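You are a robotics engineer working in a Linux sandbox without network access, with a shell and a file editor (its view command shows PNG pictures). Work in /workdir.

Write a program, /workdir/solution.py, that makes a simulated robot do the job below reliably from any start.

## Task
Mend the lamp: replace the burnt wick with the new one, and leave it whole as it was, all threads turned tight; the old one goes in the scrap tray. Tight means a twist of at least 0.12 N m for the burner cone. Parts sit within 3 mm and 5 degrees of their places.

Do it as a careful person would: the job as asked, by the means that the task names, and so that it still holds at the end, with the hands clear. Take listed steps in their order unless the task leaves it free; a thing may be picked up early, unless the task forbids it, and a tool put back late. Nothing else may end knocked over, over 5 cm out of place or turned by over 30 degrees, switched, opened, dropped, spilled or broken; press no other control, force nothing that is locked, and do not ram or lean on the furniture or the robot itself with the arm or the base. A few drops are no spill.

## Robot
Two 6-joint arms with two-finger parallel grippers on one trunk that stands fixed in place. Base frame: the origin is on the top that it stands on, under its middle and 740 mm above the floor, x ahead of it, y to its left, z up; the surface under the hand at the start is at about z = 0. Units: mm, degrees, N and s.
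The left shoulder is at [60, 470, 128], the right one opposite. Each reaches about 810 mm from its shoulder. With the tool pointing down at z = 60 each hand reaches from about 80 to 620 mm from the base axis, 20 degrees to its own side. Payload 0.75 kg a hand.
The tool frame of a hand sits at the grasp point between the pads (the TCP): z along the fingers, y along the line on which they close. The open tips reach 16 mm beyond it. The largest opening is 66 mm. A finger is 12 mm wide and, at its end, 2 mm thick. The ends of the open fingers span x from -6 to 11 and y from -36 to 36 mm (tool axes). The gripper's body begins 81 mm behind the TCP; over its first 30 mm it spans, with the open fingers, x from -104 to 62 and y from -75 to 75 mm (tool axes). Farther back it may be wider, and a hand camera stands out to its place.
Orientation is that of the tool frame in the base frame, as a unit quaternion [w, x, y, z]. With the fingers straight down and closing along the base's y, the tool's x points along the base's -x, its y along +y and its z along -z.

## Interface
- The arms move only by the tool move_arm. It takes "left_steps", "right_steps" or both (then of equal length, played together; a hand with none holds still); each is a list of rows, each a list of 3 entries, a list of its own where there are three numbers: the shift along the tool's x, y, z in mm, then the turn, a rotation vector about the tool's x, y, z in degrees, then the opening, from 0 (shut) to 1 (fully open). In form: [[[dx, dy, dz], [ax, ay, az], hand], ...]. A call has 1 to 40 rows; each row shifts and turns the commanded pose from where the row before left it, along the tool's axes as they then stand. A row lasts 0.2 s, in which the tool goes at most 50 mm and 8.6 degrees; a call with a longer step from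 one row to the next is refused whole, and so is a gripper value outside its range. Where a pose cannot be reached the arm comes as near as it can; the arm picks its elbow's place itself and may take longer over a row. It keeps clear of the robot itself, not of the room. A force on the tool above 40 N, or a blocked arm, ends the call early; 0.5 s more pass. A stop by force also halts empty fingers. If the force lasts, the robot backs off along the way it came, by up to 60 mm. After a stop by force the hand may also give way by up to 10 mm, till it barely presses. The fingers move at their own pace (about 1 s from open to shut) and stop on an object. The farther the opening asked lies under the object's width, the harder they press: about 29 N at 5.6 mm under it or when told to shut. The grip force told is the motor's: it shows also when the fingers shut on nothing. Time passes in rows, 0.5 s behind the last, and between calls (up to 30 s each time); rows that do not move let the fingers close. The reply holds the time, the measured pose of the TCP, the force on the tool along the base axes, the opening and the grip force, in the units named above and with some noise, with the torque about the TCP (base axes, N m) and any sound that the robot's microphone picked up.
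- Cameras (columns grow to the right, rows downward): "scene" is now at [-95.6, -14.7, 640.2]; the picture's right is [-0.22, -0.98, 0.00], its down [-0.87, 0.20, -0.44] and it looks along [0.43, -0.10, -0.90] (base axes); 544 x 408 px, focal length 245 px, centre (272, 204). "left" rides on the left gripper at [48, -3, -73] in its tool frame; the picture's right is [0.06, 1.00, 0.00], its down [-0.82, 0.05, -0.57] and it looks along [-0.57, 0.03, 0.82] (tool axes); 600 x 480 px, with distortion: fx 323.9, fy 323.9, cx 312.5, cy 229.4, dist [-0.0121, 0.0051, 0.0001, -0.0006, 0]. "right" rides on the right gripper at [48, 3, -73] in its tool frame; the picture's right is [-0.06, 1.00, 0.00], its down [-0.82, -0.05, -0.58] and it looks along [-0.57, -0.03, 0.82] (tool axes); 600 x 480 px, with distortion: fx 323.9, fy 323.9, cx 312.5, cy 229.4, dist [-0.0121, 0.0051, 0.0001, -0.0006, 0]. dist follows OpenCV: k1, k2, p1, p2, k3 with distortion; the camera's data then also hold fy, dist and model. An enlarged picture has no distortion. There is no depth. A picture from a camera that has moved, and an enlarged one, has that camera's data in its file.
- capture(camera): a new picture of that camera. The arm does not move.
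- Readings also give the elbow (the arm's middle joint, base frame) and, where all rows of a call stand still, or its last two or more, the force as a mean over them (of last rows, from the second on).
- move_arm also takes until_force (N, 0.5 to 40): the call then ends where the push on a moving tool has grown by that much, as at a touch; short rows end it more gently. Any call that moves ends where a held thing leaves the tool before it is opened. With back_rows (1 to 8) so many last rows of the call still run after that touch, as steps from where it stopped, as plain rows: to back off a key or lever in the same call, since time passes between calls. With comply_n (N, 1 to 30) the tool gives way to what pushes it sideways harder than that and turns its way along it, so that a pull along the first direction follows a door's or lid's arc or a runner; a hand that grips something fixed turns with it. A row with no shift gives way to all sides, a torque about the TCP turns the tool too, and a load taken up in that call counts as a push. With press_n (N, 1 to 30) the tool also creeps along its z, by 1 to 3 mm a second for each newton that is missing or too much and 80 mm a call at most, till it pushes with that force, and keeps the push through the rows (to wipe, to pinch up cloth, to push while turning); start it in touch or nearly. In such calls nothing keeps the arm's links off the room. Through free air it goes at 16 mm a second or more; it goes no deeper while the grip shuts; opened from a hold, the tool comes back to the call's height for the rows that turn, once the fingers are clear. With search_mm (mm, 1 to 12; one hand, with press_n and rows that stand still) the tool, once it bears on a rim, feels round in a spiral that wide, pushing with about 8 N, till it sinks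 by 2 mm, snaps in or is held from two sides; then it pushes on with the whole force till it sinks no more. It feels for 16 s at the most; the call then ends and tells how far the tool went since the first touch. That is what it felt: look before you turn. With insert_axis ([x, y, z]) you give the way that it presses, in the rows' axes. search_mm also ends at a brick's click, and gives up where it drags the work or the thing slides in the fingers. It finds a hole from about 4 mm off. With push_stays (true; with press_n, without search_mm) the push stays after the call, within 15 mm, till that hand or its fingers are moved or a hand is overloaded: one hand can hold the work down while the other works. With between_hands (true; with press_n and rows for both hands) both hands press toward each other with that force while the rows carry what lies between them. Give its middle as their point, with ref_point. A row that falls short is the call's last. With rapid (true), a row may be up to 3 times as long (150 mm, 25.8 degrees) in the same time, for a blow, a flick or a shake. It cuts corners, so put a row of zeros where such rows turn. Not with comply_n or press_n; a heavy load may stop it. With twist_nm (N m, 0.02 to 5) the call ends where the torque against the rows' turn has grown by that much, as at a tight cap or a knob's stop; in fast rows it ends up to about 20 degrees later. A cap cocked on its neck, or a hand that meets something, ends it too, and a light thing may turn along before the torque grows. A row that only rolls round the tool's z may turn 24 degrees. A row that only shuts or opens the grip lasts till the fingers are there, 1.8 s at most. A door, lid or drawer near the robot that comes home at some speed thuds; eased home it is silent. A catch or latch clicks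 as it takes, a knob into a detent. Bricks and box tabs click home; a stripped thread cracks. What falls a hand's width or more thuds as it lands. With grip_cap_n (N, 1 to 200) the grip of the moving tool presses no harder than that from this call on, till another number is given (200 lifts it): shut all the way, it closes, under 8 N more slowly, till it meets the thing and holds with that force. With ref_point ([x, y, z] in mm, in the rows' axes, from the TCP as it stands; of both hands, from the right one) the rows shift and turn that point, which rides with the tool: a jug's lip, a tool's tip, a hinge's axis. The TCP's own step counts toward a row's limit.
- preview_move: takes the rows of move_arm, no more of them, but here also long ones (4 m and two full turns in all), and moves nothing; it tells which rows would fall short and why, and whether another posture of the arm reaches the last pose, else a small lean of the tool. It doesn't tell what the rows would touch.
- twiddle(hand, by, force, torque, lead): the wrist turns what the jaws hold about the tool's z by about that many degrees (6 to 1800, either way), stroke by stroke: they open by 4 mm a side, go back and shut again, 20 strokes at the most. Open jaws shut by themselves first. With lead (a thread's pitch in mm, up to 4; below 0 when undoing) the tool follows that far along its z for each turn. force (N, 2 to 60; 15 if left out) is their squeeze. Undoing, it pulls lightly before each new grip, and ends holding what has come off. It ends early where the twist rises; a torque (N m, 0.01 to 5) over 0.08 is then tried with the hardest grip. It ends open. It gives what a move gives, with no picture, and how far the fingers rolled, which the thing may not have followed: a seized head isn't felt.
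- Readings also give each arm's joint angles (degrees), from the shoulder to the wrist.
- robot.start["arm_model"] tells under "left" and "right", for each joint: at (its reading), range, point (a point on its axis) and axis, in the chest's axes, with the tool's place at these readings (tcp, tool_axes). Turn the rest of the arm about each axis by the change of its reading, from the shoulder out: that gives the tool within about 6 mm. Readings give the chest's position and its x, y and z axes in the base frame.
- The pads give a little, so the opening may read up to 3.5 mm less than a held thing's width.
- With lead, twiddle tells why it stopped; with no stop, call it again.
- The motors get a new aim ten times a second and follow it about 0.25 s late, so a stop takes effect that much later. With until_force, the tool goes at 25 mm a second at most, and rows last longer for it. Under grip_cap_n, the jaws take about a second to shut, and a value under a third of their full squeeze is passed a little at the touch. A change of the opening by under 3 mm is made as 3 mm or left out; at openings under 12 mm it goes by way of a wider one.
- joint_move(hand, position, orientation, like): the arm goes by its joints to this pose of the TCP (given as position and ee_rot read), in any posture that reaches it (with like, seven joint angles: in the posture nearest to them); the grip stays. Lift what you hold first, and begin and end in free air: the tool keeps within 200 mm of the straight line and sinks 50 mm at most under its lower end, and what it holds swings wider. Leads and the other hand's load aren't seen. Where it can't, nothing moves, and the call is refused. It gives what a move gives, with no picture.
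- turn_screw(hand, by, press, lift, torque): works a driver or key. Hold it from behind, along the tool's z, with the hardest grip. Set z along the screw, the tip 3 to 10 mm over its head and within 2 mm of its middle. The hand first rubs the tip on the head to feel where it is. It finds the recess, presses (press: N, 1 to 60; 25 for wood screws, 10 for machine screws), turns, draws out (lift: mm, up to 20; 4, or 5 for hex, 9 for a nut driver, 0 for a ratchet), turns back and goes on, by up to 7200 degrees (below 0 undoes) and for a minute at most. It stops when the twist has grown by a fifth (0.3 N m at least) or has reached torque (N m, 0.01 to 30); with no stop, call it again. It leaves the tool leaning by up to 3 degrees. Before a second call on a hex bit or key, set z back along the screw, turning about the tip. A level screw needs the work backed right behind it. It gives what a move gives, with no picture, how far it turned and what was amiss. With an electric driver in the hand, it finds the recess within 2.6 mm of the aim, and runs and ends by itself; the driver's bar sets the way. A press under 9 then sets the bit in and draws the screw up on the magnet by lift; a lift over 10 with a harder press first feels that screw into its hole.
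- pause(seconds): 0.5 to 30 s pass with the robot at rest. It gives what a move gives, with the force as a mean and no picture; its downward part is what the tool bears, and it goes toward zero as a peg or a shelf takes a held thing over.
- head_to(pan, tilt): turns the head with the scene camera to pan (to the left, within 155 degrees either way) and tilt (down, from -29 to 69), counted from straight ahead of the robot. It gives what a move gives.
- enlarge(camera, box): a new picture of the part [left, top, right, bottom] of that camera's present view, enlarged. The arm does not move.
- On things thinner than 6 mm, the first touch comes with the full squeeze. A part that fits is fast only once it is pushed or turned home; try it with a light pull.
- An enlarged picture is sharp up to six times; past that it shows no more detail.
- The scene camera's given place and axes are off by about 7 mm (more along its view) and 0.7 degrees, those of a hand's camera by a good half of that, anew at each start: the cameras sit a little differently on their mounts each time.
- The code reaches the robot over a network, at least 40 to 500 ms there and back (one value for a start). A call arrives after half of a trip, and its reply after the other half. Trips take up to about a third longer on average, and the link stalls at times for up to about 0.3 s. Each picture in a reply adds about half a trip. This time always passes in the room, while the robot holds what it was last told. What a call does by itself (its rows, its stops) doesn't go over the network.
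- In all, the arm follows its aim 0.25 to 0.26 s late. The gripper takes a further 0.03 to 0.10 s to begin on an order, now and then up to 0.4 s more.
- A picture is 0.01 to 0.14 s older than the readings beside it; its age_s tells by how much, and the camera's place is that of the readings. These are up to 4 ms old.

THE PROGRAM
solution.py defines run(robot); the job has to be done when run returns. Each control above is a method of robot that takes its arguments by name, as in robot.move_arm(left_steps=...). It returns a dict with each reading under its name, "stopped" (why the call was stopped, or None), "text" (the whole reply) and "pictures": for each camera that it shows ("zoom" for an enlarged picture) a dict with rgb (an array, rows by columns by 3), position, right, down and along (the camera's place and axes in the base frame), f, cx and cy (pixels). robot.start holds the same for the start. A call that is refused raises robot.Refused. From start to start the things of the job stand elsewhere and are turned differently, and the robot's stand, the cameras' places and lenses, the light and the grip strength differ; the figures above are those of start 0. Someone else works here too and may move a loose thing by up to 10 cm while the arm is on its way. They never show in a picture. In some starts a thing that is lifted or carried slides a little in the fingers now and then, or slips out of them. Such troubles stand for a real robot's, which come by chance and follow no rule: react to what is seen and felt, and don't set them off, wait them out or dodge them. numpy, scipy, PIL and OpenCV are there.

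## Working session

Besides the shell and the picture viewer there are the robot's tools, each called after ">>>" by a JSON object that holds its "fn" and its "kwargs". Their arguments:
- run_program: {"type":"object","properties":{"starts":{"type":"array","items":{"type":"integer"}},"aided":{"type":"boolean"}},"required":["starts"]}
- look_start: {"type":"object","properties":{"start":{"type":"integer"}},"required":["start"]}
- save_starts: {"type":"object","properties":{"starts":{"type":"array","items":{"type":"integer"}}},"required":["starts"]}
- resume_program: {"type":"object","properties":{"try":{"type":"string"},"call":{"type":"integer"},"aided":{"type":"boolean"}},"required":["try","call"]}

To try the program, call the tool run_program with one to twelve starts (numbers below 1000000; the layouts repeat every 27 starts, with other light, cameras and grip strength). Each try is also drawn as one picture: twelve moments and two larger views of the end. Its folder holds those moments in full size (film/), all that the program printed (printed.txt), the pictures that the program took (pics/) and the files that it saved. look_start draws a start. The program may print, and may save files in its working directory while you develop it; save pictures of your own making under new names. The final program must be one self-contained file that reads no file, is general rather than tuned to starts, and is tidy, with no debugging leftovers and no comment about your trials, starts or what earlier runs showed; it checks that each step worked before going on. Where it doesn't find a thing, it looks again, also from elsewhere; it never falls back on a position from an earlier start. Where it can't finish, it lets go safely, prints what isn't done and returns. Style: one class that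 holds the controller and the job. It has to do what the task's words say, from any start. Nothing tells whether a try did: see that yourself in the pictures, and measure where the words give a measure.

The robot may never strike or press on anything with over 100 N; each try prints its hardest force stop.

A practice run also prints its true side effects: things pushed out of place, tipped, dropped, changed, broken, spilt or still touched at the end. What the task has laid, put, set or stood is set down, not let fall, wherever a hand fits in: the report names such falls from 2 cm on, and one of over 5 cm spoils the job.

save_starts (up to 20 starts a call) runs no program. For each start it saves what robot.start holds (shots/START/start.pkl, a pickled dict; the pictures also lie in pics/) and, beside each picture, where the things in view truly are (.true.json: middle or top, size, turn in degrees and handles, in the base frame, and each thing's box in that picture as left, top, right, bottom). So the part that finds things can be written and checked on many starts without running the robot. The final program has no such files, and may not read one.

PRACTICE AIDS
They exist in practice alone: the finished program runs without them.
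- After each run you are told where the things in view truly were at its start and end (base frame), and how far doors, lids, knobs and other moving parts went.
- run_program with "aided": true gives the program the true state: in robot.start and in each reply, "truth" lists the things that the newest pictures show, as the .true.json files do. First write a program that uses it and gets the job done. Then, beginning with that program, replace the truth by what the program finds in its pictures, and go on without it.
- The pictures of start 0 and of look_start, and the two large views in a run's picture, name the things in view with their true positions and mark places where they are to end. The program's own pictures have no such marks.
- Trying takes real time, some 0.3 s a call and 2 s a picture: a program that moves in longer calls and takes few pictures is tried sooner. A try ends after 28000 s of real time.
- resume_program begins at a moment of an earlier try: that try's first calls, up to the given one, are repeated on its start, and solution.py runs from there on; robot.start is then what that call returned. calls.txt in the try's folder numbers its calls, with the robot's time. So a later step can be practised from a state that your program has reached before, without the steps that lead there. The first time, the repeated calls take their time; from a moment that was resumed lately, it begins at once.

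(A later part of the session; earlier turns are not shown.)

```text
STEP 0.7 -58.9 8.95 63.46 0.76 108.65 0.82 2.7 -2.3 4.7 0.37 0.14 0.02
STEP 0.6 -58.96 8.94 63.49 0.76 108.63 0.77 2.6 -2.5 3.4 0.18 0.03 0.03
STEP 0.5 -59.18 8.81 63.74 0.81 108.4 0.4 -1.3 2.7 -2.8 -0.09 -0.15 -0.02
STEP 0.4 -59.29 8.88 63.64 0.81 108.45 0.3 3.4 -3.6 2.1 -0.03 -0.09 -0.03
STEP 0.3 -59.44 8.82 63.71 0.81 108.43 0.15 3.7 -4.3 3.7 0.03 -0.08 -0.07
STEP 0.2 -59.44 8.82 64.16 0.43 107.92 0.03 6.5 -11.3 8.8 0.27 0.09 0.02
STEP 0.1 -59.61 8.83 64.26 0.42 108.06 -0.05 8.6 -11.8 10.1 0.35 0.09 -0.05
STEP 0.0 -59.74 8.87 64.23 0.15 108.04 0.05 3.7 -6.8 3.6 0.11 -0.01 0.04
STEP -0.1 -59.75 8.86 64.24 0.15 108.04 0.04 4.5 -7.3 3.5 0.12 0.02 0.06
STEP -0.2 -59.7 8.79 64.54 -0.06 107.7 0.03 9.0 -12.9 9.3 0.36 0.13 0.02
STEP -0.3 -59.9 8.76 64.62 -0.06 107.65 -0.17 9.1 -14.5 8.7 0.23 0.0 0.0
STEP -0.4 -60.19 8.8 64.5 -0.07 107.72 -0.47 7.0 -11.2 6.5 0.16 -0.01 0.02
STEP -0.5 -60.2 8.78 64.51 -0.07 107.73 -0.47 6.2 -10.6 5.9 0.17 0.02 0.0
STEP -0.6 -60.34 8.18 65.15 -0.47 107.2 -0.58 10.5 -15.3 11.7 0.31 0.24 -0.05
STEP -0.7 -60.46 8.19 65.12 -0.47 107.22 -0.7 7.0 -9.5 5.4 0.11 0.09 -0.04
STEP -0.8 -60.51 7.98 65.39 -0.61 106.95 -0.78 4.2 -6.4 2.1 -0.05 -0.1 0.01
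STEP -0.9 -60.52 7.95 65.35 -0.61 107.02 -0.8 8.7 -14.2 8.8 0.2 0.01 0.0
STEP -1.0 -60.72 7.91 65.38 -0.62 107.02 -1.0 7.8 -13.7 7.2 0.1 -0.02 0.0
STEP -0.9 -60.73 7.89 65.4 -0.62 107.03 -1.01 9.0 -12.3 6.9 0.08 0.0 -0.03
STEP -0.8 -60.73 7.86 65.41 -0.62 107.04 -1.01 5.4 -10.7 3.6 0.05 -0.06 0.03
STEP -0.7 -60.61 7.86 65.35 -0.62 107.11 -0.89 4.8 -12.0 6.7 0.25 0.05 0.03
STEP -0.6 -60.51 7.85 65.35 -0.61 107.12 -0.79 6.4 -10.2 6.7 0.2 0.03 0.03
STEP -0.5 -60.48 7.81 65.42 -0.45 107.05 -0.86 4.2 -9.1 5.5 0.23 0.2 -0.01
STEP -0.4 -60.38 7.88 65.22 -0.41 107.33 -0.6 -5.0 6.6 -10.2 -0.42 -0.16 0.02
STEP -0.3 -60.25 7.75 65.34 -0.45 107.19 -0.48 -0.5 0.9 -3.6 -0.24 -0.05 0.01
STEP -0.2 -60.06 7.77 65.27 -0.45 107.24 -0.29 -2.7 2.8 -4.2 -0.08 0.02 0.02
STEP -0.1 -60.08 7.75 65.2 0.04 107.21 -0.32 -4.7 8.4 -10.0 -0.36 -0.14 0.01
STEP 0.0 -60.03 7.78 65.09 0.04 107.28 -0.12 -3.8 5.0 -7.6 -0.23 -0.06 -0.02

start 13: the program ran to its end; ended at 88 s after 62 calls; force stops 0; side effects: none; picture: runs/015_start13/film.png
truly, at the start (base frame, mm): blue lamp base middle [134.0, 180.0, 67.0], turned -86.0 degrees; new wick middle [112.0, 67.0, 26.0], turned -1.0 degrees; glass chimney middle [134.0, 180.0, 175.0], turned -86.0 degrees; lamp shade middle [134.0, 180.0, 165.0], turned -86.0 degrees; scrap tray top [242.0, -218.0, 4.0], turned -83.0 degrees; leaflet middle [387.0, 381.0, 133.0], turned -101.0 degrees; scrap tray middle [242.0, -218.0, 11.0], turned -83.0 degrees
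truly, at the end (base frame, mm): blue lamp base middle [134.0, 180.0, 67.0], turned -86.0 degrees; new wick middle [112.0, 67.0, 26.0], turned -1.0 degrees; glass chimney middle [134.0, 180.0, 175.0], turned -86.0 degrees; lamp shade middle [134.0, 180.0, 165.0], turned -86.0 degrees; burner cone middle [134.0, 180.0, 128.0], turned -86.0 degrees; burnt wick middle [134.0, 180.0, 126.0], turned -86.0 degrees; scrap tray top [242.0, -218.0, 4.0], turned -83.0 degrees; leaflet middle [387.0, 381.0, 133.0], turned -101.0 degrees; scrap tray middle [242.0, -218.0, 11.0], turned -83.0 degrees
4.9 7.9 -5.3 -0.05 0.02 0.02
STEP 0.8 -59.54 8.12 64.45 0.73 107.83 0.78 -7.3 9.8 -8.6 -0.07 0.02 0.01
STEP 0.9 -59.52 8.64 63.96 1.08 108.37 0.92 -7.0 12.1 -10.9 -0.34 -0.13 0.0
STEP 1.0 -59.48 8.76 63.78 1.08 108.43 0.96 -5.6 7.9 -5.3 -0.05 0.08 0.01
STEP 0.9 -59.46 8.78 63.73 1.08 108.46 0.97 -7.9 11.9 -10.3 -0.32 -0.09 0.01
STEP 0.8 -59.48 8.8 63.66 1.08 108.51 0.95 -3.6 9.0 -6.6 -0.29 -0.12 -0.03
STEP 0.7 -59.61 8.8 63.68 1.04 108.33 0.81 3.2 -3.5 6.7 0.29 0.2 -0.03
STEP 0.6 -59.74 8.77 63.79 1.03 108.26 0.68 -1.7 4.6 -4.1 -0.04 0.0 -0.06
STEP 0.5 -59.79 8.8 63.68 0.76 108.33 0.6 1.5 -1.6 3.6 0.05 -0.06 -0.03
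STEP 0.4 -59.84 8.76 64.2 0.81 108.01 0.5 6.0 -9.6 8.2 0.34 0.13 0.0
STEP 0.3 -59.95 8.81 64.25 0.8 107.91 0.3 6.3 -9.7 7.7 0.33 0.09 -0.02
STEP 0.2 -60.19 8.73 64.58 0.74 107.76 0.03 5.4 -8.7 6.6 0.28 0.08 0.01
STEP 0.1 -60.3 8.73 64.86 0.57 107.53 -0.13 8.1 -12.7 11.4 0.33 0.11 0.02
STEP 0.0 -60.31 8.7 64.9 0.57 107.51 -0.14 7.4 -12.6 9.0 0.33 0.11 0.02
STEP -0.1 -60.46 8.72 64.85 0.57 107.54 -0.3 7.8 -12.6 8.6 0.18 0.07 0.03
STEP -0.2 -60.53 8.36 65.44 0.21 106.99 -0.37 4.2 -7.1 2.8 -0.03 -0.07 -0.02
STEP -0.3 -60.56 8.31 65.45 0.21 107.03 -0.49 0.6 -2.2 -3.2 -0.23 -0.2 -0.01
STEP -0.4 -60.58 8.29 65.4 -0.06 107.08 -0.5 4.5 -6.9 2.7 -0.07 -0.17 0.02
STEP -0.5 -60.76 8.34 65.29 0.05 107.2 -0.59 4.2 -6.8 1.1 -0.11 -0.18 0.04
STEP -0.6 -60.75 8.11 65.31 -0.31 107.07 -0.59 7.1 -10.7 5.9 0.26 0.04 0.03
STEP -0.7 -60.86 8.04 65.43 -0.31 107.02 -0.85 7.9 -11.1 7.3 0.26 0.07 -0.01
STEP -0.8 -60.97 7.79 65.62 -0.25 106.98 -0.94 8.5 -13.1 10.0 0.34 0.07 -0.04
STEP -0.9 -60.98 7.6 65.75 -0.76 106.76 -0.78 8.4 -14.4 10.1 0.35 0.08 0.01
STEP -1.0 -61.12 7.55 65.89 -0.76 106.66 -0.83 6.0 -10.6 4.7 0.12 0.01 -0.01
STEP -0.9 -61.14 7.55 65.84 -0.76 106.7 -0.84 2.7 -6.1 0.4 0.04 -0.06 0.0
STEP -0.8 -61.17 7.46 65.96 -0.7 106.59 -0.8 4.9 -9.0 4.8 0.25 0.07 0.03
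STEP -0.7 -61.15 7.51 65.78 -0.49 106.82 -0.78 0.7 -2.9 -3.3 -0.35 -0.11 0.03
STEP -0.6 -61.16 7.44 65.81 -0.43 106.77 -0.61 0.3 -3.1 -1.2 -0.14 -0.02 0.0
STEP -0.5 -61.0 7.44 65.84 -0.43 106.74 -0.46 2.2 -4.6 3.2 0.07 0.11 0.01
STEP -0.4 -60.86 7.39 65.86 -0.43 106.77 -0.32 2.7 -5.9 1.5 0.04 0.09 0.03
STEP -0.3 -60.84 7.46 65.75 0.04 106.95 -0.57 -0.8 0.1 -4.5 -0.35 -0.12 -0.02
STEP -0.2 -60.74 7.43 65.75 0.04 106.98 -0.57 -4.0 3.9 -7.8 -0.33 -0.09 0.0
STEP -0.1 -60.71 7.4 65.59 0.04 107.17 -0.54 -6.1 9.1 -9.9 -0.32 -0.14 0.01
STEP 0.0 -60.54 7.43 65.49 0.04 107.24 -0.37 -5.7 7.7 -9.5 -0.35 -0.09 -0.01

start 15: the program ran to its end; ended at 74 s after 62 calls; force stops 0; side effects: none; picture: runs/015_start15/film.png
truly, at the start (base frame, mm): blue lamp base middle [198.0, 17.0, 67.0], turned -128.0 degrees; new wick middle [114.0, 155.0, 26.0], turned -134.0 degrees; glass chimney middle [198.0, 17.0, 175.0], turned -128.0 degrees; lamp shade middle [198.0, 17.0, 165.0], turned -128.0 degrees; burner cone middle [198.0, 17.0, 128.0], turned -128.0 degrees; burnt wick middle [198.0, 17.0, 126.0], turned -128.0 degrees; scrap tray top [64.0, -216.0, 4.0], turned -72.0 degrees; scrap tray middle [64.0, -216.0, 11.0], turned -72.0 degrees
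truly, at the end (base frame, mm): blue lamp base middle [198.0, 17.0, 67.0], turned -128.0 degrees; new wick middle [114.0, 155.0, 26.0], turned -134.0 degrees; glass chimney middle [198.0, 17.0, 175.0], turned -128.0 degrees; lamp shade middle [198.0, 17.0, 165.0], turned -128.0 degrees; scrap tray top [64.0, -216.0, 4.0], turned -72.0 degrees; leaflet middle [323.0, 488.0, 133.0], turned -110.0 degrees
 -6.2 10.1 -8.1 -0.25 -0.08 0.01
STEP 0.8 -59.72 7.67 65.11 1.27 107.63 0.91 -8.5 12.5 -11.9 -0.38 -0.12 0.04
STEP 0.9 -59.43 8.11 64.59 1.19 108.33 1.19 -8.1 11.4 -11.3 -0.31 -0.16 0.01
STEP 1.0 -59.28 8.14 64.56 1.19 108.32 1.34 -3.4 5.1 -1.6 0.04 0.03 0.03
STEP 0.9 -59.27 8.16 64.55 1.19 108.3 1.35 -1.6 3.1 1.3 0.08 0.03 -0.01
STEP 0.8 -59.27 8.16 64.55 1.19 108.3 1.35 -4.7 7.3 -5.7 -0.15 -0.11 0.03
STEP 0.7 -59.23 8.14 64.71 1.04 107.97 1.49 2.9 -6.3 7.6 0.33 0.1 0.02
STEP 0.6 -59.26 8.19 64.74 1.09 108.04 1.48 1.8 -2.4 3.6 0.13 -0.02 0.01
STEP 0.5 -59.56 8.21 64.71 1.08 108.05 1.02 1.9 -1.9 2.4 -0.07 -0.16 -0.02
STEP 0.4 -59.6 8.22 64.8 1.02 108.05 0.96 4.5 -5.1 5.5 0.1 -0.02 0.01
STEP 0.3 -59.66 8.12 64.99 1.02 107.96 0.91 7.0 -8.5 7.3 -0.02 -0.11 0.01
STEP 0.2 -59.87 8.17 65.64 1.06 107.42 0.7 7.6 -11.8 10.8 0.33 0.1 -0.02
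STEP 0.1 -60.02 8.14 65.68 1.05 107.41 0.54 7.0 -10.5 7.4 0.19 0.01 -0.03
STEP 0.0 -60.09 8.09 65.79 0.68 107.29 0.62 8.2 -12.4 8.1 0.35 0.1 0.07
STEP -0.1 -60.13 8.08 65.78 0.68 107.31 0.58 5.5 -8.3 4.6 0.27 0.05 0.04
STEP -0.2 -60.16 8.02 65.82 0.41 107.31 0.53 4.6 -7.5 1.6 0.06 -0.08 0.02
STEP -0.3 -60.33 8.03 65.78 0.41 107.34 0.3 4.1 -6.7 1.3 -0.01 -0.11 0.02
STEP -0.4 -60.39 7.98 65.9 0.41 107.28 0.24 9.3 -13.6 9.6 0.29 0.11 0.03
STEP -0.5 -60.64 7.97 65.88 0.4 107.3 -0.01 7.5 -11.0 5.7 0.07 -0.02 -0.03
STEP -0.6 -60.72 7.49 66.41 0.23 106.63 -0.15 9.5 -14.1 10.0 0.29 0.1 -0.01
STEP -0.7 -60.72 7.41 66.41 -0.14 106.63 -0.19 7.1 -11.1 5.8 0.11 -0.07 0.08
STEP -0.8 -60.89 7.42 66.39 -0.04 106.71 -0.23 6.3 -10.2 4.8 0.0 -0.13 0.01
STEP -0.9 -61.05 7.34 66.44 -0.14 106.67 -0.16 5.2 -8.3 1.0 -0.27 -0.26 -0.01
STEP -1.0 -61.23 7.15 66.62 -0.41 106.66 -0.42 9.0 -14.4 9.2 0.13 -0.03 -0.01
STEP -0.9 -61.24 7.13 66.64 -0.41 106.67 -0.43 6.4 -11.5 5.0 0.05 -0.04 -0.03
STEP -0.8 -61.19 7.12 66.63 -0.41 106.69 -0.39 2.1 -5.2 -1.1 -0.09 -0.11 0.04
STEP -0.7 -61.16 7.08 66.6 -0.24 106.72 -0.46 1.3 -3.0 -1.5 -0.24 -0.03 -0.03
STEP -0.6 -61.1 6.99 66.67 -0.18 106.63 -0.22 1.4 -4.3 -0.4 -0.1 0.01 0.02
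STEP -0.5 -60.76 7.03 66.56 -0.18 106.7 0.11 1.3 -4.2 -0.3 -0.15 0.0 0.03
STEP -0.4 -60.74 7.0 66.5 -0.1 107.11 0.15 -2.5 4.7 -8.5 -0.35 -0.1 0.0
STEP -0.3 -60.66 7.03 66.39 -0.09 107.19 0.24 -2.0 3.3 -6.4 -0.23 -0.06 0.01
STEP -0.2 -60.53 6.99 66.34 0.4 107.16 0.09 -4.6 7.3 -10.2 -0.21 -0.05 -0.03
STEP -0.1 -60.58 6.95 66.21 0.41 107.07 0.21 -5.0 8.4 -9.6 -0.32 -0.12 0.0
STEP 0.0 -60.41 6.94 66.17 0.42 107.12 0.38 -2.7 3.2 -4.7 -0.01 0.06 0.01

start 20: the program ran to its end; ended at 97 s after 62 calls; force stops 0; side effects: none; picture: runs/015_start20/film.png
truly, at the start (base frame, mm): blue lamp base middle [188.0, -4.0, 67.0], turned -59.0 degrees; new wick middle [173.0, 135.0, 26.0], turned -91.0 degrees; glass chimney middle [188.0, -4.0, 175.0], turned -59.0 degrees; lamp shade middle [188.0, -4.0, 165.0], turned -59.0 degrees; scrap tray top [122.0, -192.0, 4.0], turned -82.0 degrees; scrap tray middle [122.0, -192.0, 11.0], turned -82.0 degrees
truly, at the end (base frame, mm): blue lamp base middle [188.0, -4.0, 67.0], turned -59.0 degrees; new wick middle [173.0, 135.0, 26.0], turned -91.0 degrees; glass chimney middle [188.0, -4.0, 175.0], turned -59.0 degrees; lamp shade middle [188.0, -4.0, 165.0], turned -59.0 degrees; scrap tray top [122.0, -192.0, 4.0], turned -82.0 degrees; leaflet middle [331.0, 515.0, 133.0], turned -87.0 degrees
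8.5 10.8 -9.8 -0.23 -0.02 0.03
STEP 0.8 -59.0 8.52 64.13 0.82 108.31 0.84 -5.1 7.5 -5.1 -0.03 0.05 0.01
STEP 0.9 -58.89 8.47 64.18 0.82 108.31 0.95 -5.2 6.8 -3.9 -0.02 0.08 0.02
STEP 1.0 -58.84 8.63 64.19 1.14 108.31 1.0 -6.7 9.1 -7.1 -0.16 -0.03 0.0
STEP 0.9 -58.84 8.66 64.12 1.14 108.34 1.0 -5.6 9.3 -7.8 -0.31 -0.09 0.01
STEP 0.8 -58.84 8.69 64.06 1.14 108.37 0.99 -3.1 6.8 -5.2 -0.26 -0.08 -0.1
STEP 0.7 -58.91 8.72 64.04 1.03 108.31 0.74 1.7 -1.5 4.0 0.37 0.1 0.03
STEP 0.6 -59.04 8.74 64.02 1.03 108.3 0.61 2.2 -2.9 4.2 0.15 0.0 0.02
STEP 0.5 -59.06 8.75 64.04 1.02 108.28 0.58 2.6 -3.0 3.4 0.19 -0.04 -0.03
STEP 0.4 -59.31 8.75 64.29 0.86 108.08 0.43 4.6 -8.4 7.7 0.33 0.06 0.0
STEP 0.3 -59.34 8.69 64.48 0.75 107.9 0.38 6.2 -8.4 7.4 0.26 0.04 0.0
STEP 0.2 -59.38 8.67 64.5 0.75 107.89 0.33 0.5 0.5 -2.6 -0.03 -0.12 -0.01
STEP 0.1 -59.46 8.61 64.61 0.32 107.88 0.22 4.2 -7.0 3.2 0.02 -0.07 0.09
STEP 0.0 -59.55 8.62 64.77 0.25 107.81 0.11 8.4 -11.0 9.1 0.33 0.15 0.01
STEP -0.1 -59.69 8.63 64.76 0.25 107.81 -0.03 7.3 -10.4 7.7 0.3 0.13 -0.03
STEP -0.2 -59.81 8.62 64.99 0.09 107.63 -0.04 7.6 -12.8 8.8 0.31 0.11 0.01
STEP -0.3 -59.84 8.6 65.05 0.08 107.58 -0.23 6.2 -8.8 3.5 0.1 -0.02 0.01
STEP -0.4 -60.06 8.49 65.19 0.03 107.41 -0.46 8.2 -11.3 6.1 0.1 -0.04 -0.02
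STEP -0.5 -60.11 8.45 65.26 -0.13 107.41 -0.4 6.9 -12.4 6.7 0.14 -0.02 0.07
STEP -0.6 -60.27 8.45 65.22 -0.13 107.45 -0.41 4.4 -6.4 -0.1 -0.19 -0.17 -0.02
STEP -0.7 -60.46 7.86 65.81 -0.53 106.96 -0.71 7.4 -12.9 7.7 0.26 0.25 -0.05
STEP -0.8 -60.56 7.72 65.93 -0.37 106.95 -0.76 8.4 -14.8 9.4 0.23 0.26 -0.08
STEP -0.9 -60.8 7.63 65.99 -0.41 106.82 -1.01 6.7 -13.1 7.4 0.12 0.09 -0.03
STEP -1.0 -60.77 7.63 65.95 -0.57 106.9 -1.03 4.0 -6.5 1.5 -0.13 -0.15 -0.06
STEP -0.9 -60.77 7.61 65.93 -0.57 106.93 -1.03 3.2 -8.9 3.5 0.03 -0.08 0.0
STEP -0.8 -60.64 7.59 65.9 -0.57 106.99 -1.06 4.8 -9.1 4.8 0.19 0.02 0.07
STEP -0.7 -60.45 7.61 65.83 -0.63 107.13 -0.73 2.2 -7.0 2.2 0.16 -0.02 0.03
STEP -0.6 -60.43 7.52 65.93 -0.35 106.89 -0.78 5.5 -9.9 6.8 0.27 0.24 -0.03
STEP -0.5 -60.43 7.52 65.91 -0.35 106.91 -0.78 2.0 -4.1 0.7 0.07 0.04 0.02
STEP -0.4 -60.14 7.47 65.76 -0.24 107.17 -0.47 -3.1 6.3 -10.2 -0.33 -0.1 0.01
STEP -0.3 -60.18 7.51 65.53 -0.14 107.42 -0.48 -3.9 6.2 -9.2 -0.34 -0.12 0.0
STEP -0.2 -60.04 7.54 65.45 -0.08 107.37 -0.32 -2.8 3.1 -3.2 -0.03 0.06 -0.03
STEP -0.1 -59.91 7.58 65.31 -0.08 107.47 -0.19 -3.0 4.1 -4.2 -0.11 0.0 -0.01
STEP 0.0 -59.87 7.56 65.32 0.36 107.45 -0.01 -3.9 6.9 -6.5 -0.33 -0.14 -0.02

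start 23: the program ran to its end; ended at 89 s after 62 calls; force stops 0; side effects: none; picture: runs/015_start23/film.png
truly, at the start (base frame, mm): blue lamp base middle [229.0, 91.0, 67.0], turned -35.0 degrees; new wick middle [114.0, 136.0, 26.0], turned -9.0 degrees; glass chimney middle [229.0, 91.0, 175.0], turned -35.0 degrees; lamp shade middle [229.0, 91.0, 165.0], turned -35.0 degrees; burner cone middle [229.0, 91.0, 128.0], turned -35.0 degrees; scrap tray top [245.0, -206.0, 4.0], turned -103.0 degrees; leaflet middle [350.0, 428.0, 133.0], turned -91.0 degrees; scrap tray middle [245.0, -206.0, 11.0], turned -103.0 degrees
truly, at the end (base frame, mm): blue lamp base middle [229.0, 91.0, 67.0], turned -35.0 degrees; new wick middle [114.0, 136.0, 26.0], turned -9.0 degrees; glass chimney middle [229.0, 91.0, 175.0], turned -35.0 degrees; lamp shade middle [229.0, 91.0, 165.0], turned -35.0 degrees; scrap tray top [245.0, -206.0, 4.0], turned -103.0 degrees; leaflet middle [350.0, 428.0, 133.0], turned -91.0 degrees; scrap tray middle [245.0, -206.0, 11.0], turned -103.0 degrees
08.46 1.02 -1.5 2.1 0.7 0.03 0.15 0.02
STEP 0.8 -59.42 8.06 64.13 0.5 108.6 1.25 -2.6 4.5 -2.7 0.03 0.1 0.04
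STEP 0.9 -59.38 8.3 63.98 0.76 108.77 1.27 -6.9 10.6 -10.3 -0.36 -0.11 0.02
STEP 1.0 -59.24 8.25 64.09 0.76 108.71 1.51 -5.6 7.9 -4.9 -0.17 0.03 0.01
STEP 0.9 -59.24 8.25 64.09 0.76 108.71 1.51 -5.5 10.7 -8.0 -0.35 -0.11 -0.02
STEP 0.8 -59.36 8.27 64.06 0.82 108.62 1.46 -4.6 8.9 -7.3 -0.32 -0.09 -0.07
STEP 0.7 -59.37 8.3 64.01 0.82 108.65 1.46 -3.5 8.9 -7.8 -0.28 -0.07 -0.07
STEP 0.6 -59.42 8.41 63.97 0.72 108.52 1.38 3.2 -2.9 4.7 0.25 0.02 0.04
STEP 0.5 -59.68 8.41 64.08 0.82 108.48 1.14 1.1 -2.1 2.1 0.09 -0.04 0.0
STEP 0.4 -59.75 8.35 64.18 0.81 108.43 1.07 3.0 -2.9 3.8 0.21 0.01 -0.01
STEP 0.3 -59.87 8.35 64.22 0.81 108.4 0.95 3.8 -4.1 5.8 0.27 0.06 0.01
STEP 0.2 -59.87 8.46 64.95 0.47 107.9 0.94 5.2 -8.4 5.5 0.25 0.06 0.04
STEP 0.1 -60.15 8.3 65.16 0.42 107.69 0.64 5.2 -6.4 3.6 0.15 -0.09 -0.02
STEP 0.0 -60.28 8.33 65.11 0.41 107.72 0.51 -1.4 2.7 -6.5 -0.23 -0.21 -0.03
STEP -0.1 -60.36 8.36 65.08 0.2 107.6 0.37 8.6 -11.5 8.8 0.36 0.09 -0.03
STEP -0.2 -60.49 8.29 65.53 0.24 107.37 0.25 8.8 -14.1 8.7 0.37 0.1 -0.01
STEP -0.3 -60.56 8.27 65.56 0.08 107.41 0.14 4.6 -6.7 1.0 -0.01 -0.14 -0.01
STEP -0.4 -60.62 8.22 65.59 -0.03 107.37 0.04 3.7 -7.5 1.2 -0.13 -0.17 0.02
STEP -0.5 -60.63 8.19 65.57 -0.13 107.36 -0.0 1.7 -2.4 -3.4 -0.16 -0.19 0.04
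STEP -0.6 -60.76 8.08 65.62 -0.3 107.46 -0.27 2.1 1.0 -6.5 -0.29 -0.25 -0.01
STEP -0.7 -60.88 7.9 65.51 -0.37 107.17 -0.32 8.7 -14.1 9.1 0.37 0.08 -0.02
STEP -0.8 -60.87 7.87 65.66 -0.59 107.2 -0.27 9.0 -14.5 9.4 0.31 0.02 -0.03
STEP -0.9 -61.07 7.6 66.05 -0.59 107.08 -0.57 8.9 -14.9 9.3 0.37 0.13 0.03
STEP -1.0 -61.19 7.6 66.04 -0.59 107.08 -0.69 9.5 -12.9 9.0 0.33 0.09 -0.02
STEP -0.9 -61.2 7.6 66.03 -0.6 107.1 -0.71 4.1 -5.8 -0.5 0.0 -0.11 -0.01
STEP -0.8 -61.22 7.5 66.1 -0.53 107.03 -0.7 3.3 -7.6 3.2 0.16 -0.03 0.03
STEP -0.7 -61.09 7.51 65.98 -0.53 107.14 -0.68 0.6 -3.0 -2.1 0.06 -0.07 0.08
STEP -0.6 -60.84 7.38 66.07 -0.57 107.02 -0.43 0.7 -3.0 -2.7 0.15 -0.01 0.01
STEP -0.5 -60.74 7.46 65.59 -0.51 107.33 -0.22 -2.6 2.7 -6.5 -0.27 -0.15 0.03
STEP -0.4 -60.71 7.39 65.65 -0.41 107.4 -0.16 -3.8 4.8 -8.8 -0.39 -0.1 0.01
STEP -0.3 -60.56 7.44 65.55 -0.41 107.44 -0.16 1.5 -5.0 2.9 0.14 0.19 0.0
STEP -0.2 -60.35 7.35 65.64 -0.34 107.35 0.06 1.3 -3.0 2.5 0.15 0.2 0.01
STEP -0.1 -60.34 7.36 65.62 -0.34 107.36 0.07 0.9 -2.3 1.9 0.15 0.17 0.01
STEP 0.0 -60.34 7.34 65.59 0.09 107.38 0.1 -2.1 1.6 -2.3 -0.21 -0.06 0.03

start 24: the program ran to its end; ended at 80 s after 62 calls; force stops 0; side effects: none; picture: runs/015_start24/film.png
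truly, at the start (base frame, mm): blue lamp base middle [56.0, 138.0, 67.0], turned -108.0 degrees; new wick middle [111.0, -9.0, 26.0], turned -105.0 degrees; glass chimney middle [56.0, 138.0, 175.0], turned -108.0 degrees; lamp shade middle [56.0, 138.0, 165.0], turned -108.0 degrees; burner cone middle [56.0, 138.0, 128.0], turned -108.0 degrees; scrap tray top [220.0, -111.0, 4.0], turned -104.0 degrees; leaflet middle [327.0, 295.0, 133.0], turned -71.0 degrees
truly, at the end (base frame, mm): blue lamp base middle [56.0, 138.0, 67.0], turned -108.0 degrees; new wick middle [111.0, -9.0, 26.0], turned -105.0 degrees; glass chimney middle [56.0, 138.0, 175.0], turned -108.0 degrees; lamp shade middle [56.0, 138.0, 165.0], turned -108.0 degrees; burner cone middle [56.0, 138.0, 128.0], turned -108.0 degrees; burnt wick middle [56.0, 138.0, 126.0], turned -108.0 degrees; scrap tray top [220.0, -111.0, 4.0], turned -104.0 degrees; leaflet middle [327.0, 295.0, 133.0], turned -71.0 degrees; scrap tray middle [220.0, -111.0, 11.0], turned -104.0 degrees
0.93 -7.8 13.2 -12.3 -0.29 -0.1 0.04
STEP 0.8 -59.29 8.66 64.18 0.91 108.43 0.89 -7.8 12.6 -9.8 -0.27 -0.03 -0.1
STEP 0.9 -59.26 8.77 63.97 1.01 108.58 0.9 -4.5 6.4 -4.6 -0.09 0.02 -0.05
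STEP 1.0 -58.98 8.71 64.09 0.91 108.47 0.89 -6.8 9.5 -8.2 -0.18 -0.02 -0.03
STEP 0.9 -59.01 8.67 64.12 0.97 108.37 0.88 -5.6 9.9 -6.9 -0.14 -0.01 -0.03
STEP 0.8 -59.06 8.67 64.12 0.97 108.37 0.98 -2.0 3.8 -1.2 -0.1 0.05 -0.08
STEP 0.7 -59.13 8.74 64.03 1.03 108.3 0.93 1.9 -4.5 4.6 0.32 0.14 0.05
STEP 0.6 -59.22 8.75 64.06 1.03 108.26 0.84 2.8 -2.5 6.0 0.37 0.08 -0.01
STEP 0.5 -59.43 8.77 64.04 1.02 108.27 0.62 0.9 0.2 2.4 0.04 -0.04 -0.04
STEP 0.4 -59.45 8.77 64.05 1.02 108.25 0.6 1.4 -0.1 0.3 0.01 -0.07 0.01
STEP 0.3 -59.69 8.72 64.13 1.02 108.22 0.36 2.4 -3.0 2.9 -0.09 -0.16 -0.02
STEP 0.2 -59.72 8.73 64.66 0.69 107.77 0.39 6.7 -10.8 9.5 0.32 0.11 0.02
STEP 0.1 -59.82 8.67 64.78 0.69 107.71 0.54 6.4 -10.4 8.7 0.26 0.02 0.03
STEP 0.0 -59.96 8.6 64.87 0.68 107.69 0.4 3.1 -4.5 2.9 -0.04 -0.14 -0.02
STEP -0.1 -60.0 8.67 64.78 0.62 107.81 0.34 7.1 -10.6 7.8 0.05 -0.04 0.02
STEP -0.2 -60.01 8.62 65.08 0.52 107.5 0.3 9.6 -13.7 9.6 0.3 0.12 0.05
STEP -0.3 -60.29 8.74 65.01 0.45 107.56 -0.0 6.3 -11.1 5.0 0.12 0.02 0.0
STEP -0.4 -60.46 8.39 65.51 0.2 107.13 -0.15 6.2 -9.7 4.2 0.02 -0.07 0.03
STEP -0.5 -60.47 8.37 65.5 0.2 107.17 -0.15 4.9 -6.6 0.0 -0.25 -0.21 0.01
STEP -0.6 -60.57 8.34 65.55 0.19 107.15 -0.26 6.8 -10.0 3.6 -0.08 -0.09 0.02
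STEP -0.7 -60.75 8.19 65.69 0.15 107.01 -0.45 7.3 -10.5 5.3 -0.05 -0.12 0.0
STEP -0.8 -60.81 7.87 65.79 -0.2 106.89 -0.45 9.0 -14.1 8.2 0.22 0.03 -0.02
STEP -0.9 -60.82 7.83 65.85 -0.2 106.87 -0.47 8.3 -13.3 8.3 0.2 0.01 0.0
STEP -1.0 -61.06 7.79 65.91 -0.2 106.85 -0.86 7.7 -11.7 4.9 -0.01 -0.1 -0.03
STEP -0.9 -61.07 7.77 65.89 -0.21 106.89 -0.87 2.5 -5.7 -1.0 -0.12 -0.12 -0.01
STEP -0.8 -61.08 7.77 65.85 -0.21 106.93 -0.88 4.0 -6.9 1.1 0.05 -0.03 0.03
STEP -0.7 -60.93 7.67 65.97 -0.25 106.76 -0.74 7.3 -13.2 9.1 0.35 0.09 0.08
STEP -0.6 -60.82 7.71 65.83 -0.2 107.01 -0.63 -2.1 5.2 -7.9 -0.3 -0.13 0.01
STEP -0.5 -60.72 7.68 65.86 -0.2 107.02 -0.52 -2.4 1.2 -6.4 -0.15 -0.02 0.04
STEP -0.4 -60.5 7.74 65.69 -0.2 107.12 -0.3 1.9 -5.5 1.5 0.07 0.11 0.0
STEP -0.3 -60.53 7.66 65.8 0.07 107.11 -0.25 -1.8 0.9 -4.6 -0.26 -0.04 0.04
STEP -0.2 -60.37 7.66 65.72 -0.03 107.13 0.04 -3.6 4.1 -7.4 -0.3 -0.11 0.01
STEP -0.1 -60.38 7.65 65.71 0.23 107.16 -0.06 -1.4 2.7 -4.2 -0.24 0.0 -0.01
STEP 0.0 -60.3 7.66 65.66 0.23 107.21 0.03 -5.7 8.9 -10.0 -0.34 -0.09 -0.07
```

```bash
cd /workdir && ls && wc -l src/* *.py && cat src/a_head.py
```

```text
an1.py
an2.py
an3.py
ba.py
build.py
core.py
dbg.py
dev.py
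exp.py
f1.pkl
f1.py
f2.py
k1.py
k2.py
kin.py
kin2.py
lib0.py
mont.py
o1.py
o2.py
off0.pkl
off27.pkl
pics
pr.sh
prof.py
rec.py
runs
shots
snap.py
snapf.py
solution.py
src
start0
t1.py
tab.py
vis0.py
    50 src/a_head.py
   162 src/b_motion.py
   320 src/c_vision.py
    19 src/e_job.py
    16 an1.py
    37 an2.py
    11 an3.py
    65 ba.py
     4 build.py
   551 core.py
    80 dbg.py
    22 dev.py
    33 exp.py
    21 f1.py
    59 f2.py
    24 k1.py
    31 k2.py
    28 kin.py
     8 kin2.py
    46 lib0.py
    14 mont.py
     8 o1.py
     9 o2.py
    54 prof.py
    28 rec.py
     1 snap.py
     6 snapf.py
   668 solution.py
    27 t1.py
    14 tab.py
   107 vis0.py
  2523 total
"""Replace the burnt wick of an oil lamp with a two-armed robot.

Shade, chimney and burner cone are taken off and stood on the table, the burnt
wick goes into the scrap tray, the new one into the socket, and the lamp is put
together again. The arms' readings are some degrees off, so outlines of the
parts are fitted to the pictures, and one Kalman filter learns both where the
parts are and how arms and cameras err. Units: mm, N, s; angles in degrees.
"""
from types import SimpleNamespace

import cv2
import numpy as np
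from scipy.spatial.transform import Rotation

HANDS = ("left", "right")
UP = np.array([0.0, 0.0, 1.0])

# The arm: links, safe joint ranges, and how far a command must lead a joint.
UPPER_ARM, UPPER_ARM_BEND, FOREARM, HAND = 305.84, 11.218, 300.0, 199.7
JOINT_LOW = np.array([-170.0, -70.0, 20.0, -110.0, 15.0, -165.0])
JOINT_HIGH = np.array([170.0, 66.0, 165.0, 110.0, 122.0, 165.0])
FRICTION_LEAD = np.array([0.16, 0.68, 0.42, 0.14, 0.22, 0.2])
WEIGHT_LEAD = np.array([0.0, -0.5, 0.1, 0.0, -0.15, 0.0])
STIFFNESS = np.array([2.5, 2.6, 3.3, 0.8, 1.3, 0.3])  # N m per degree
FULL_OPENING = 66.0

# Turned parts as profiles of (radius, height, surface up to this point).
BASE = [
    [(0, 0, ""), (52, 0, "blue"), (52, 6.3, "blue"), (43, 10.6, "blue"), (21, 18.6, "blue"),
     (16.7, 28, "blue"), (20.3, 38, "blue"), (40.4, 46.6, "blue"), (46, 54, "blue"),
     (45.5, 71, "blue"), (40, 78.6, "blue"), (17.7, 91, "blue"), (16.7, 96, "blue"),
     (16, 107.6, "brass"), (26.5, 108, "brass"), (26.5, 122, "brass"), (0, 122, "brass")],
    [(46, 124, ""), (57, 124, "brass"), (57, 134, "brass"), (55, 134, "brass"),
     (55, 127, "brass"), (46, 127, "brass"), (46, 124, "brass")]]
SHADE = [
    [(52, 0, ""), (52, 12.6, "white"), (51, 23, "white"), (48.9, 32, "white"), (44, 43, "white"),
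     (36.7, 52.7, "white"), (28.5, 59.5, "white"), (26, 63, "white"), (26, 76, "white"),
     (23.6, 76, "white"), (0, 76, "plain")]]
WICK = [
    [(0, 0, ""), (5, 0, "brass"), (5, 18, "brass"), (8.5, 18, "brass"), (8.5, 21, "brass"),
     (6, 21, "brass"), (6, 42, "brass"), (4.6, 42, "brass"), (4.6, 52, "white"), (0, 52, "white")]]

# How a surface differs from the table in brightness and warmth.
TINT = {"plain": (0, 0), "white": (4.5, 0.5), "brass": (-0.7, 5.5), "blue": (-1.5, -4),
        "dark": (-5, 0), "wood": (3, 3.5), "glass": (1, 0)}


class LampMender:
    """Moves the arms, watches the parts and does the job."""
```

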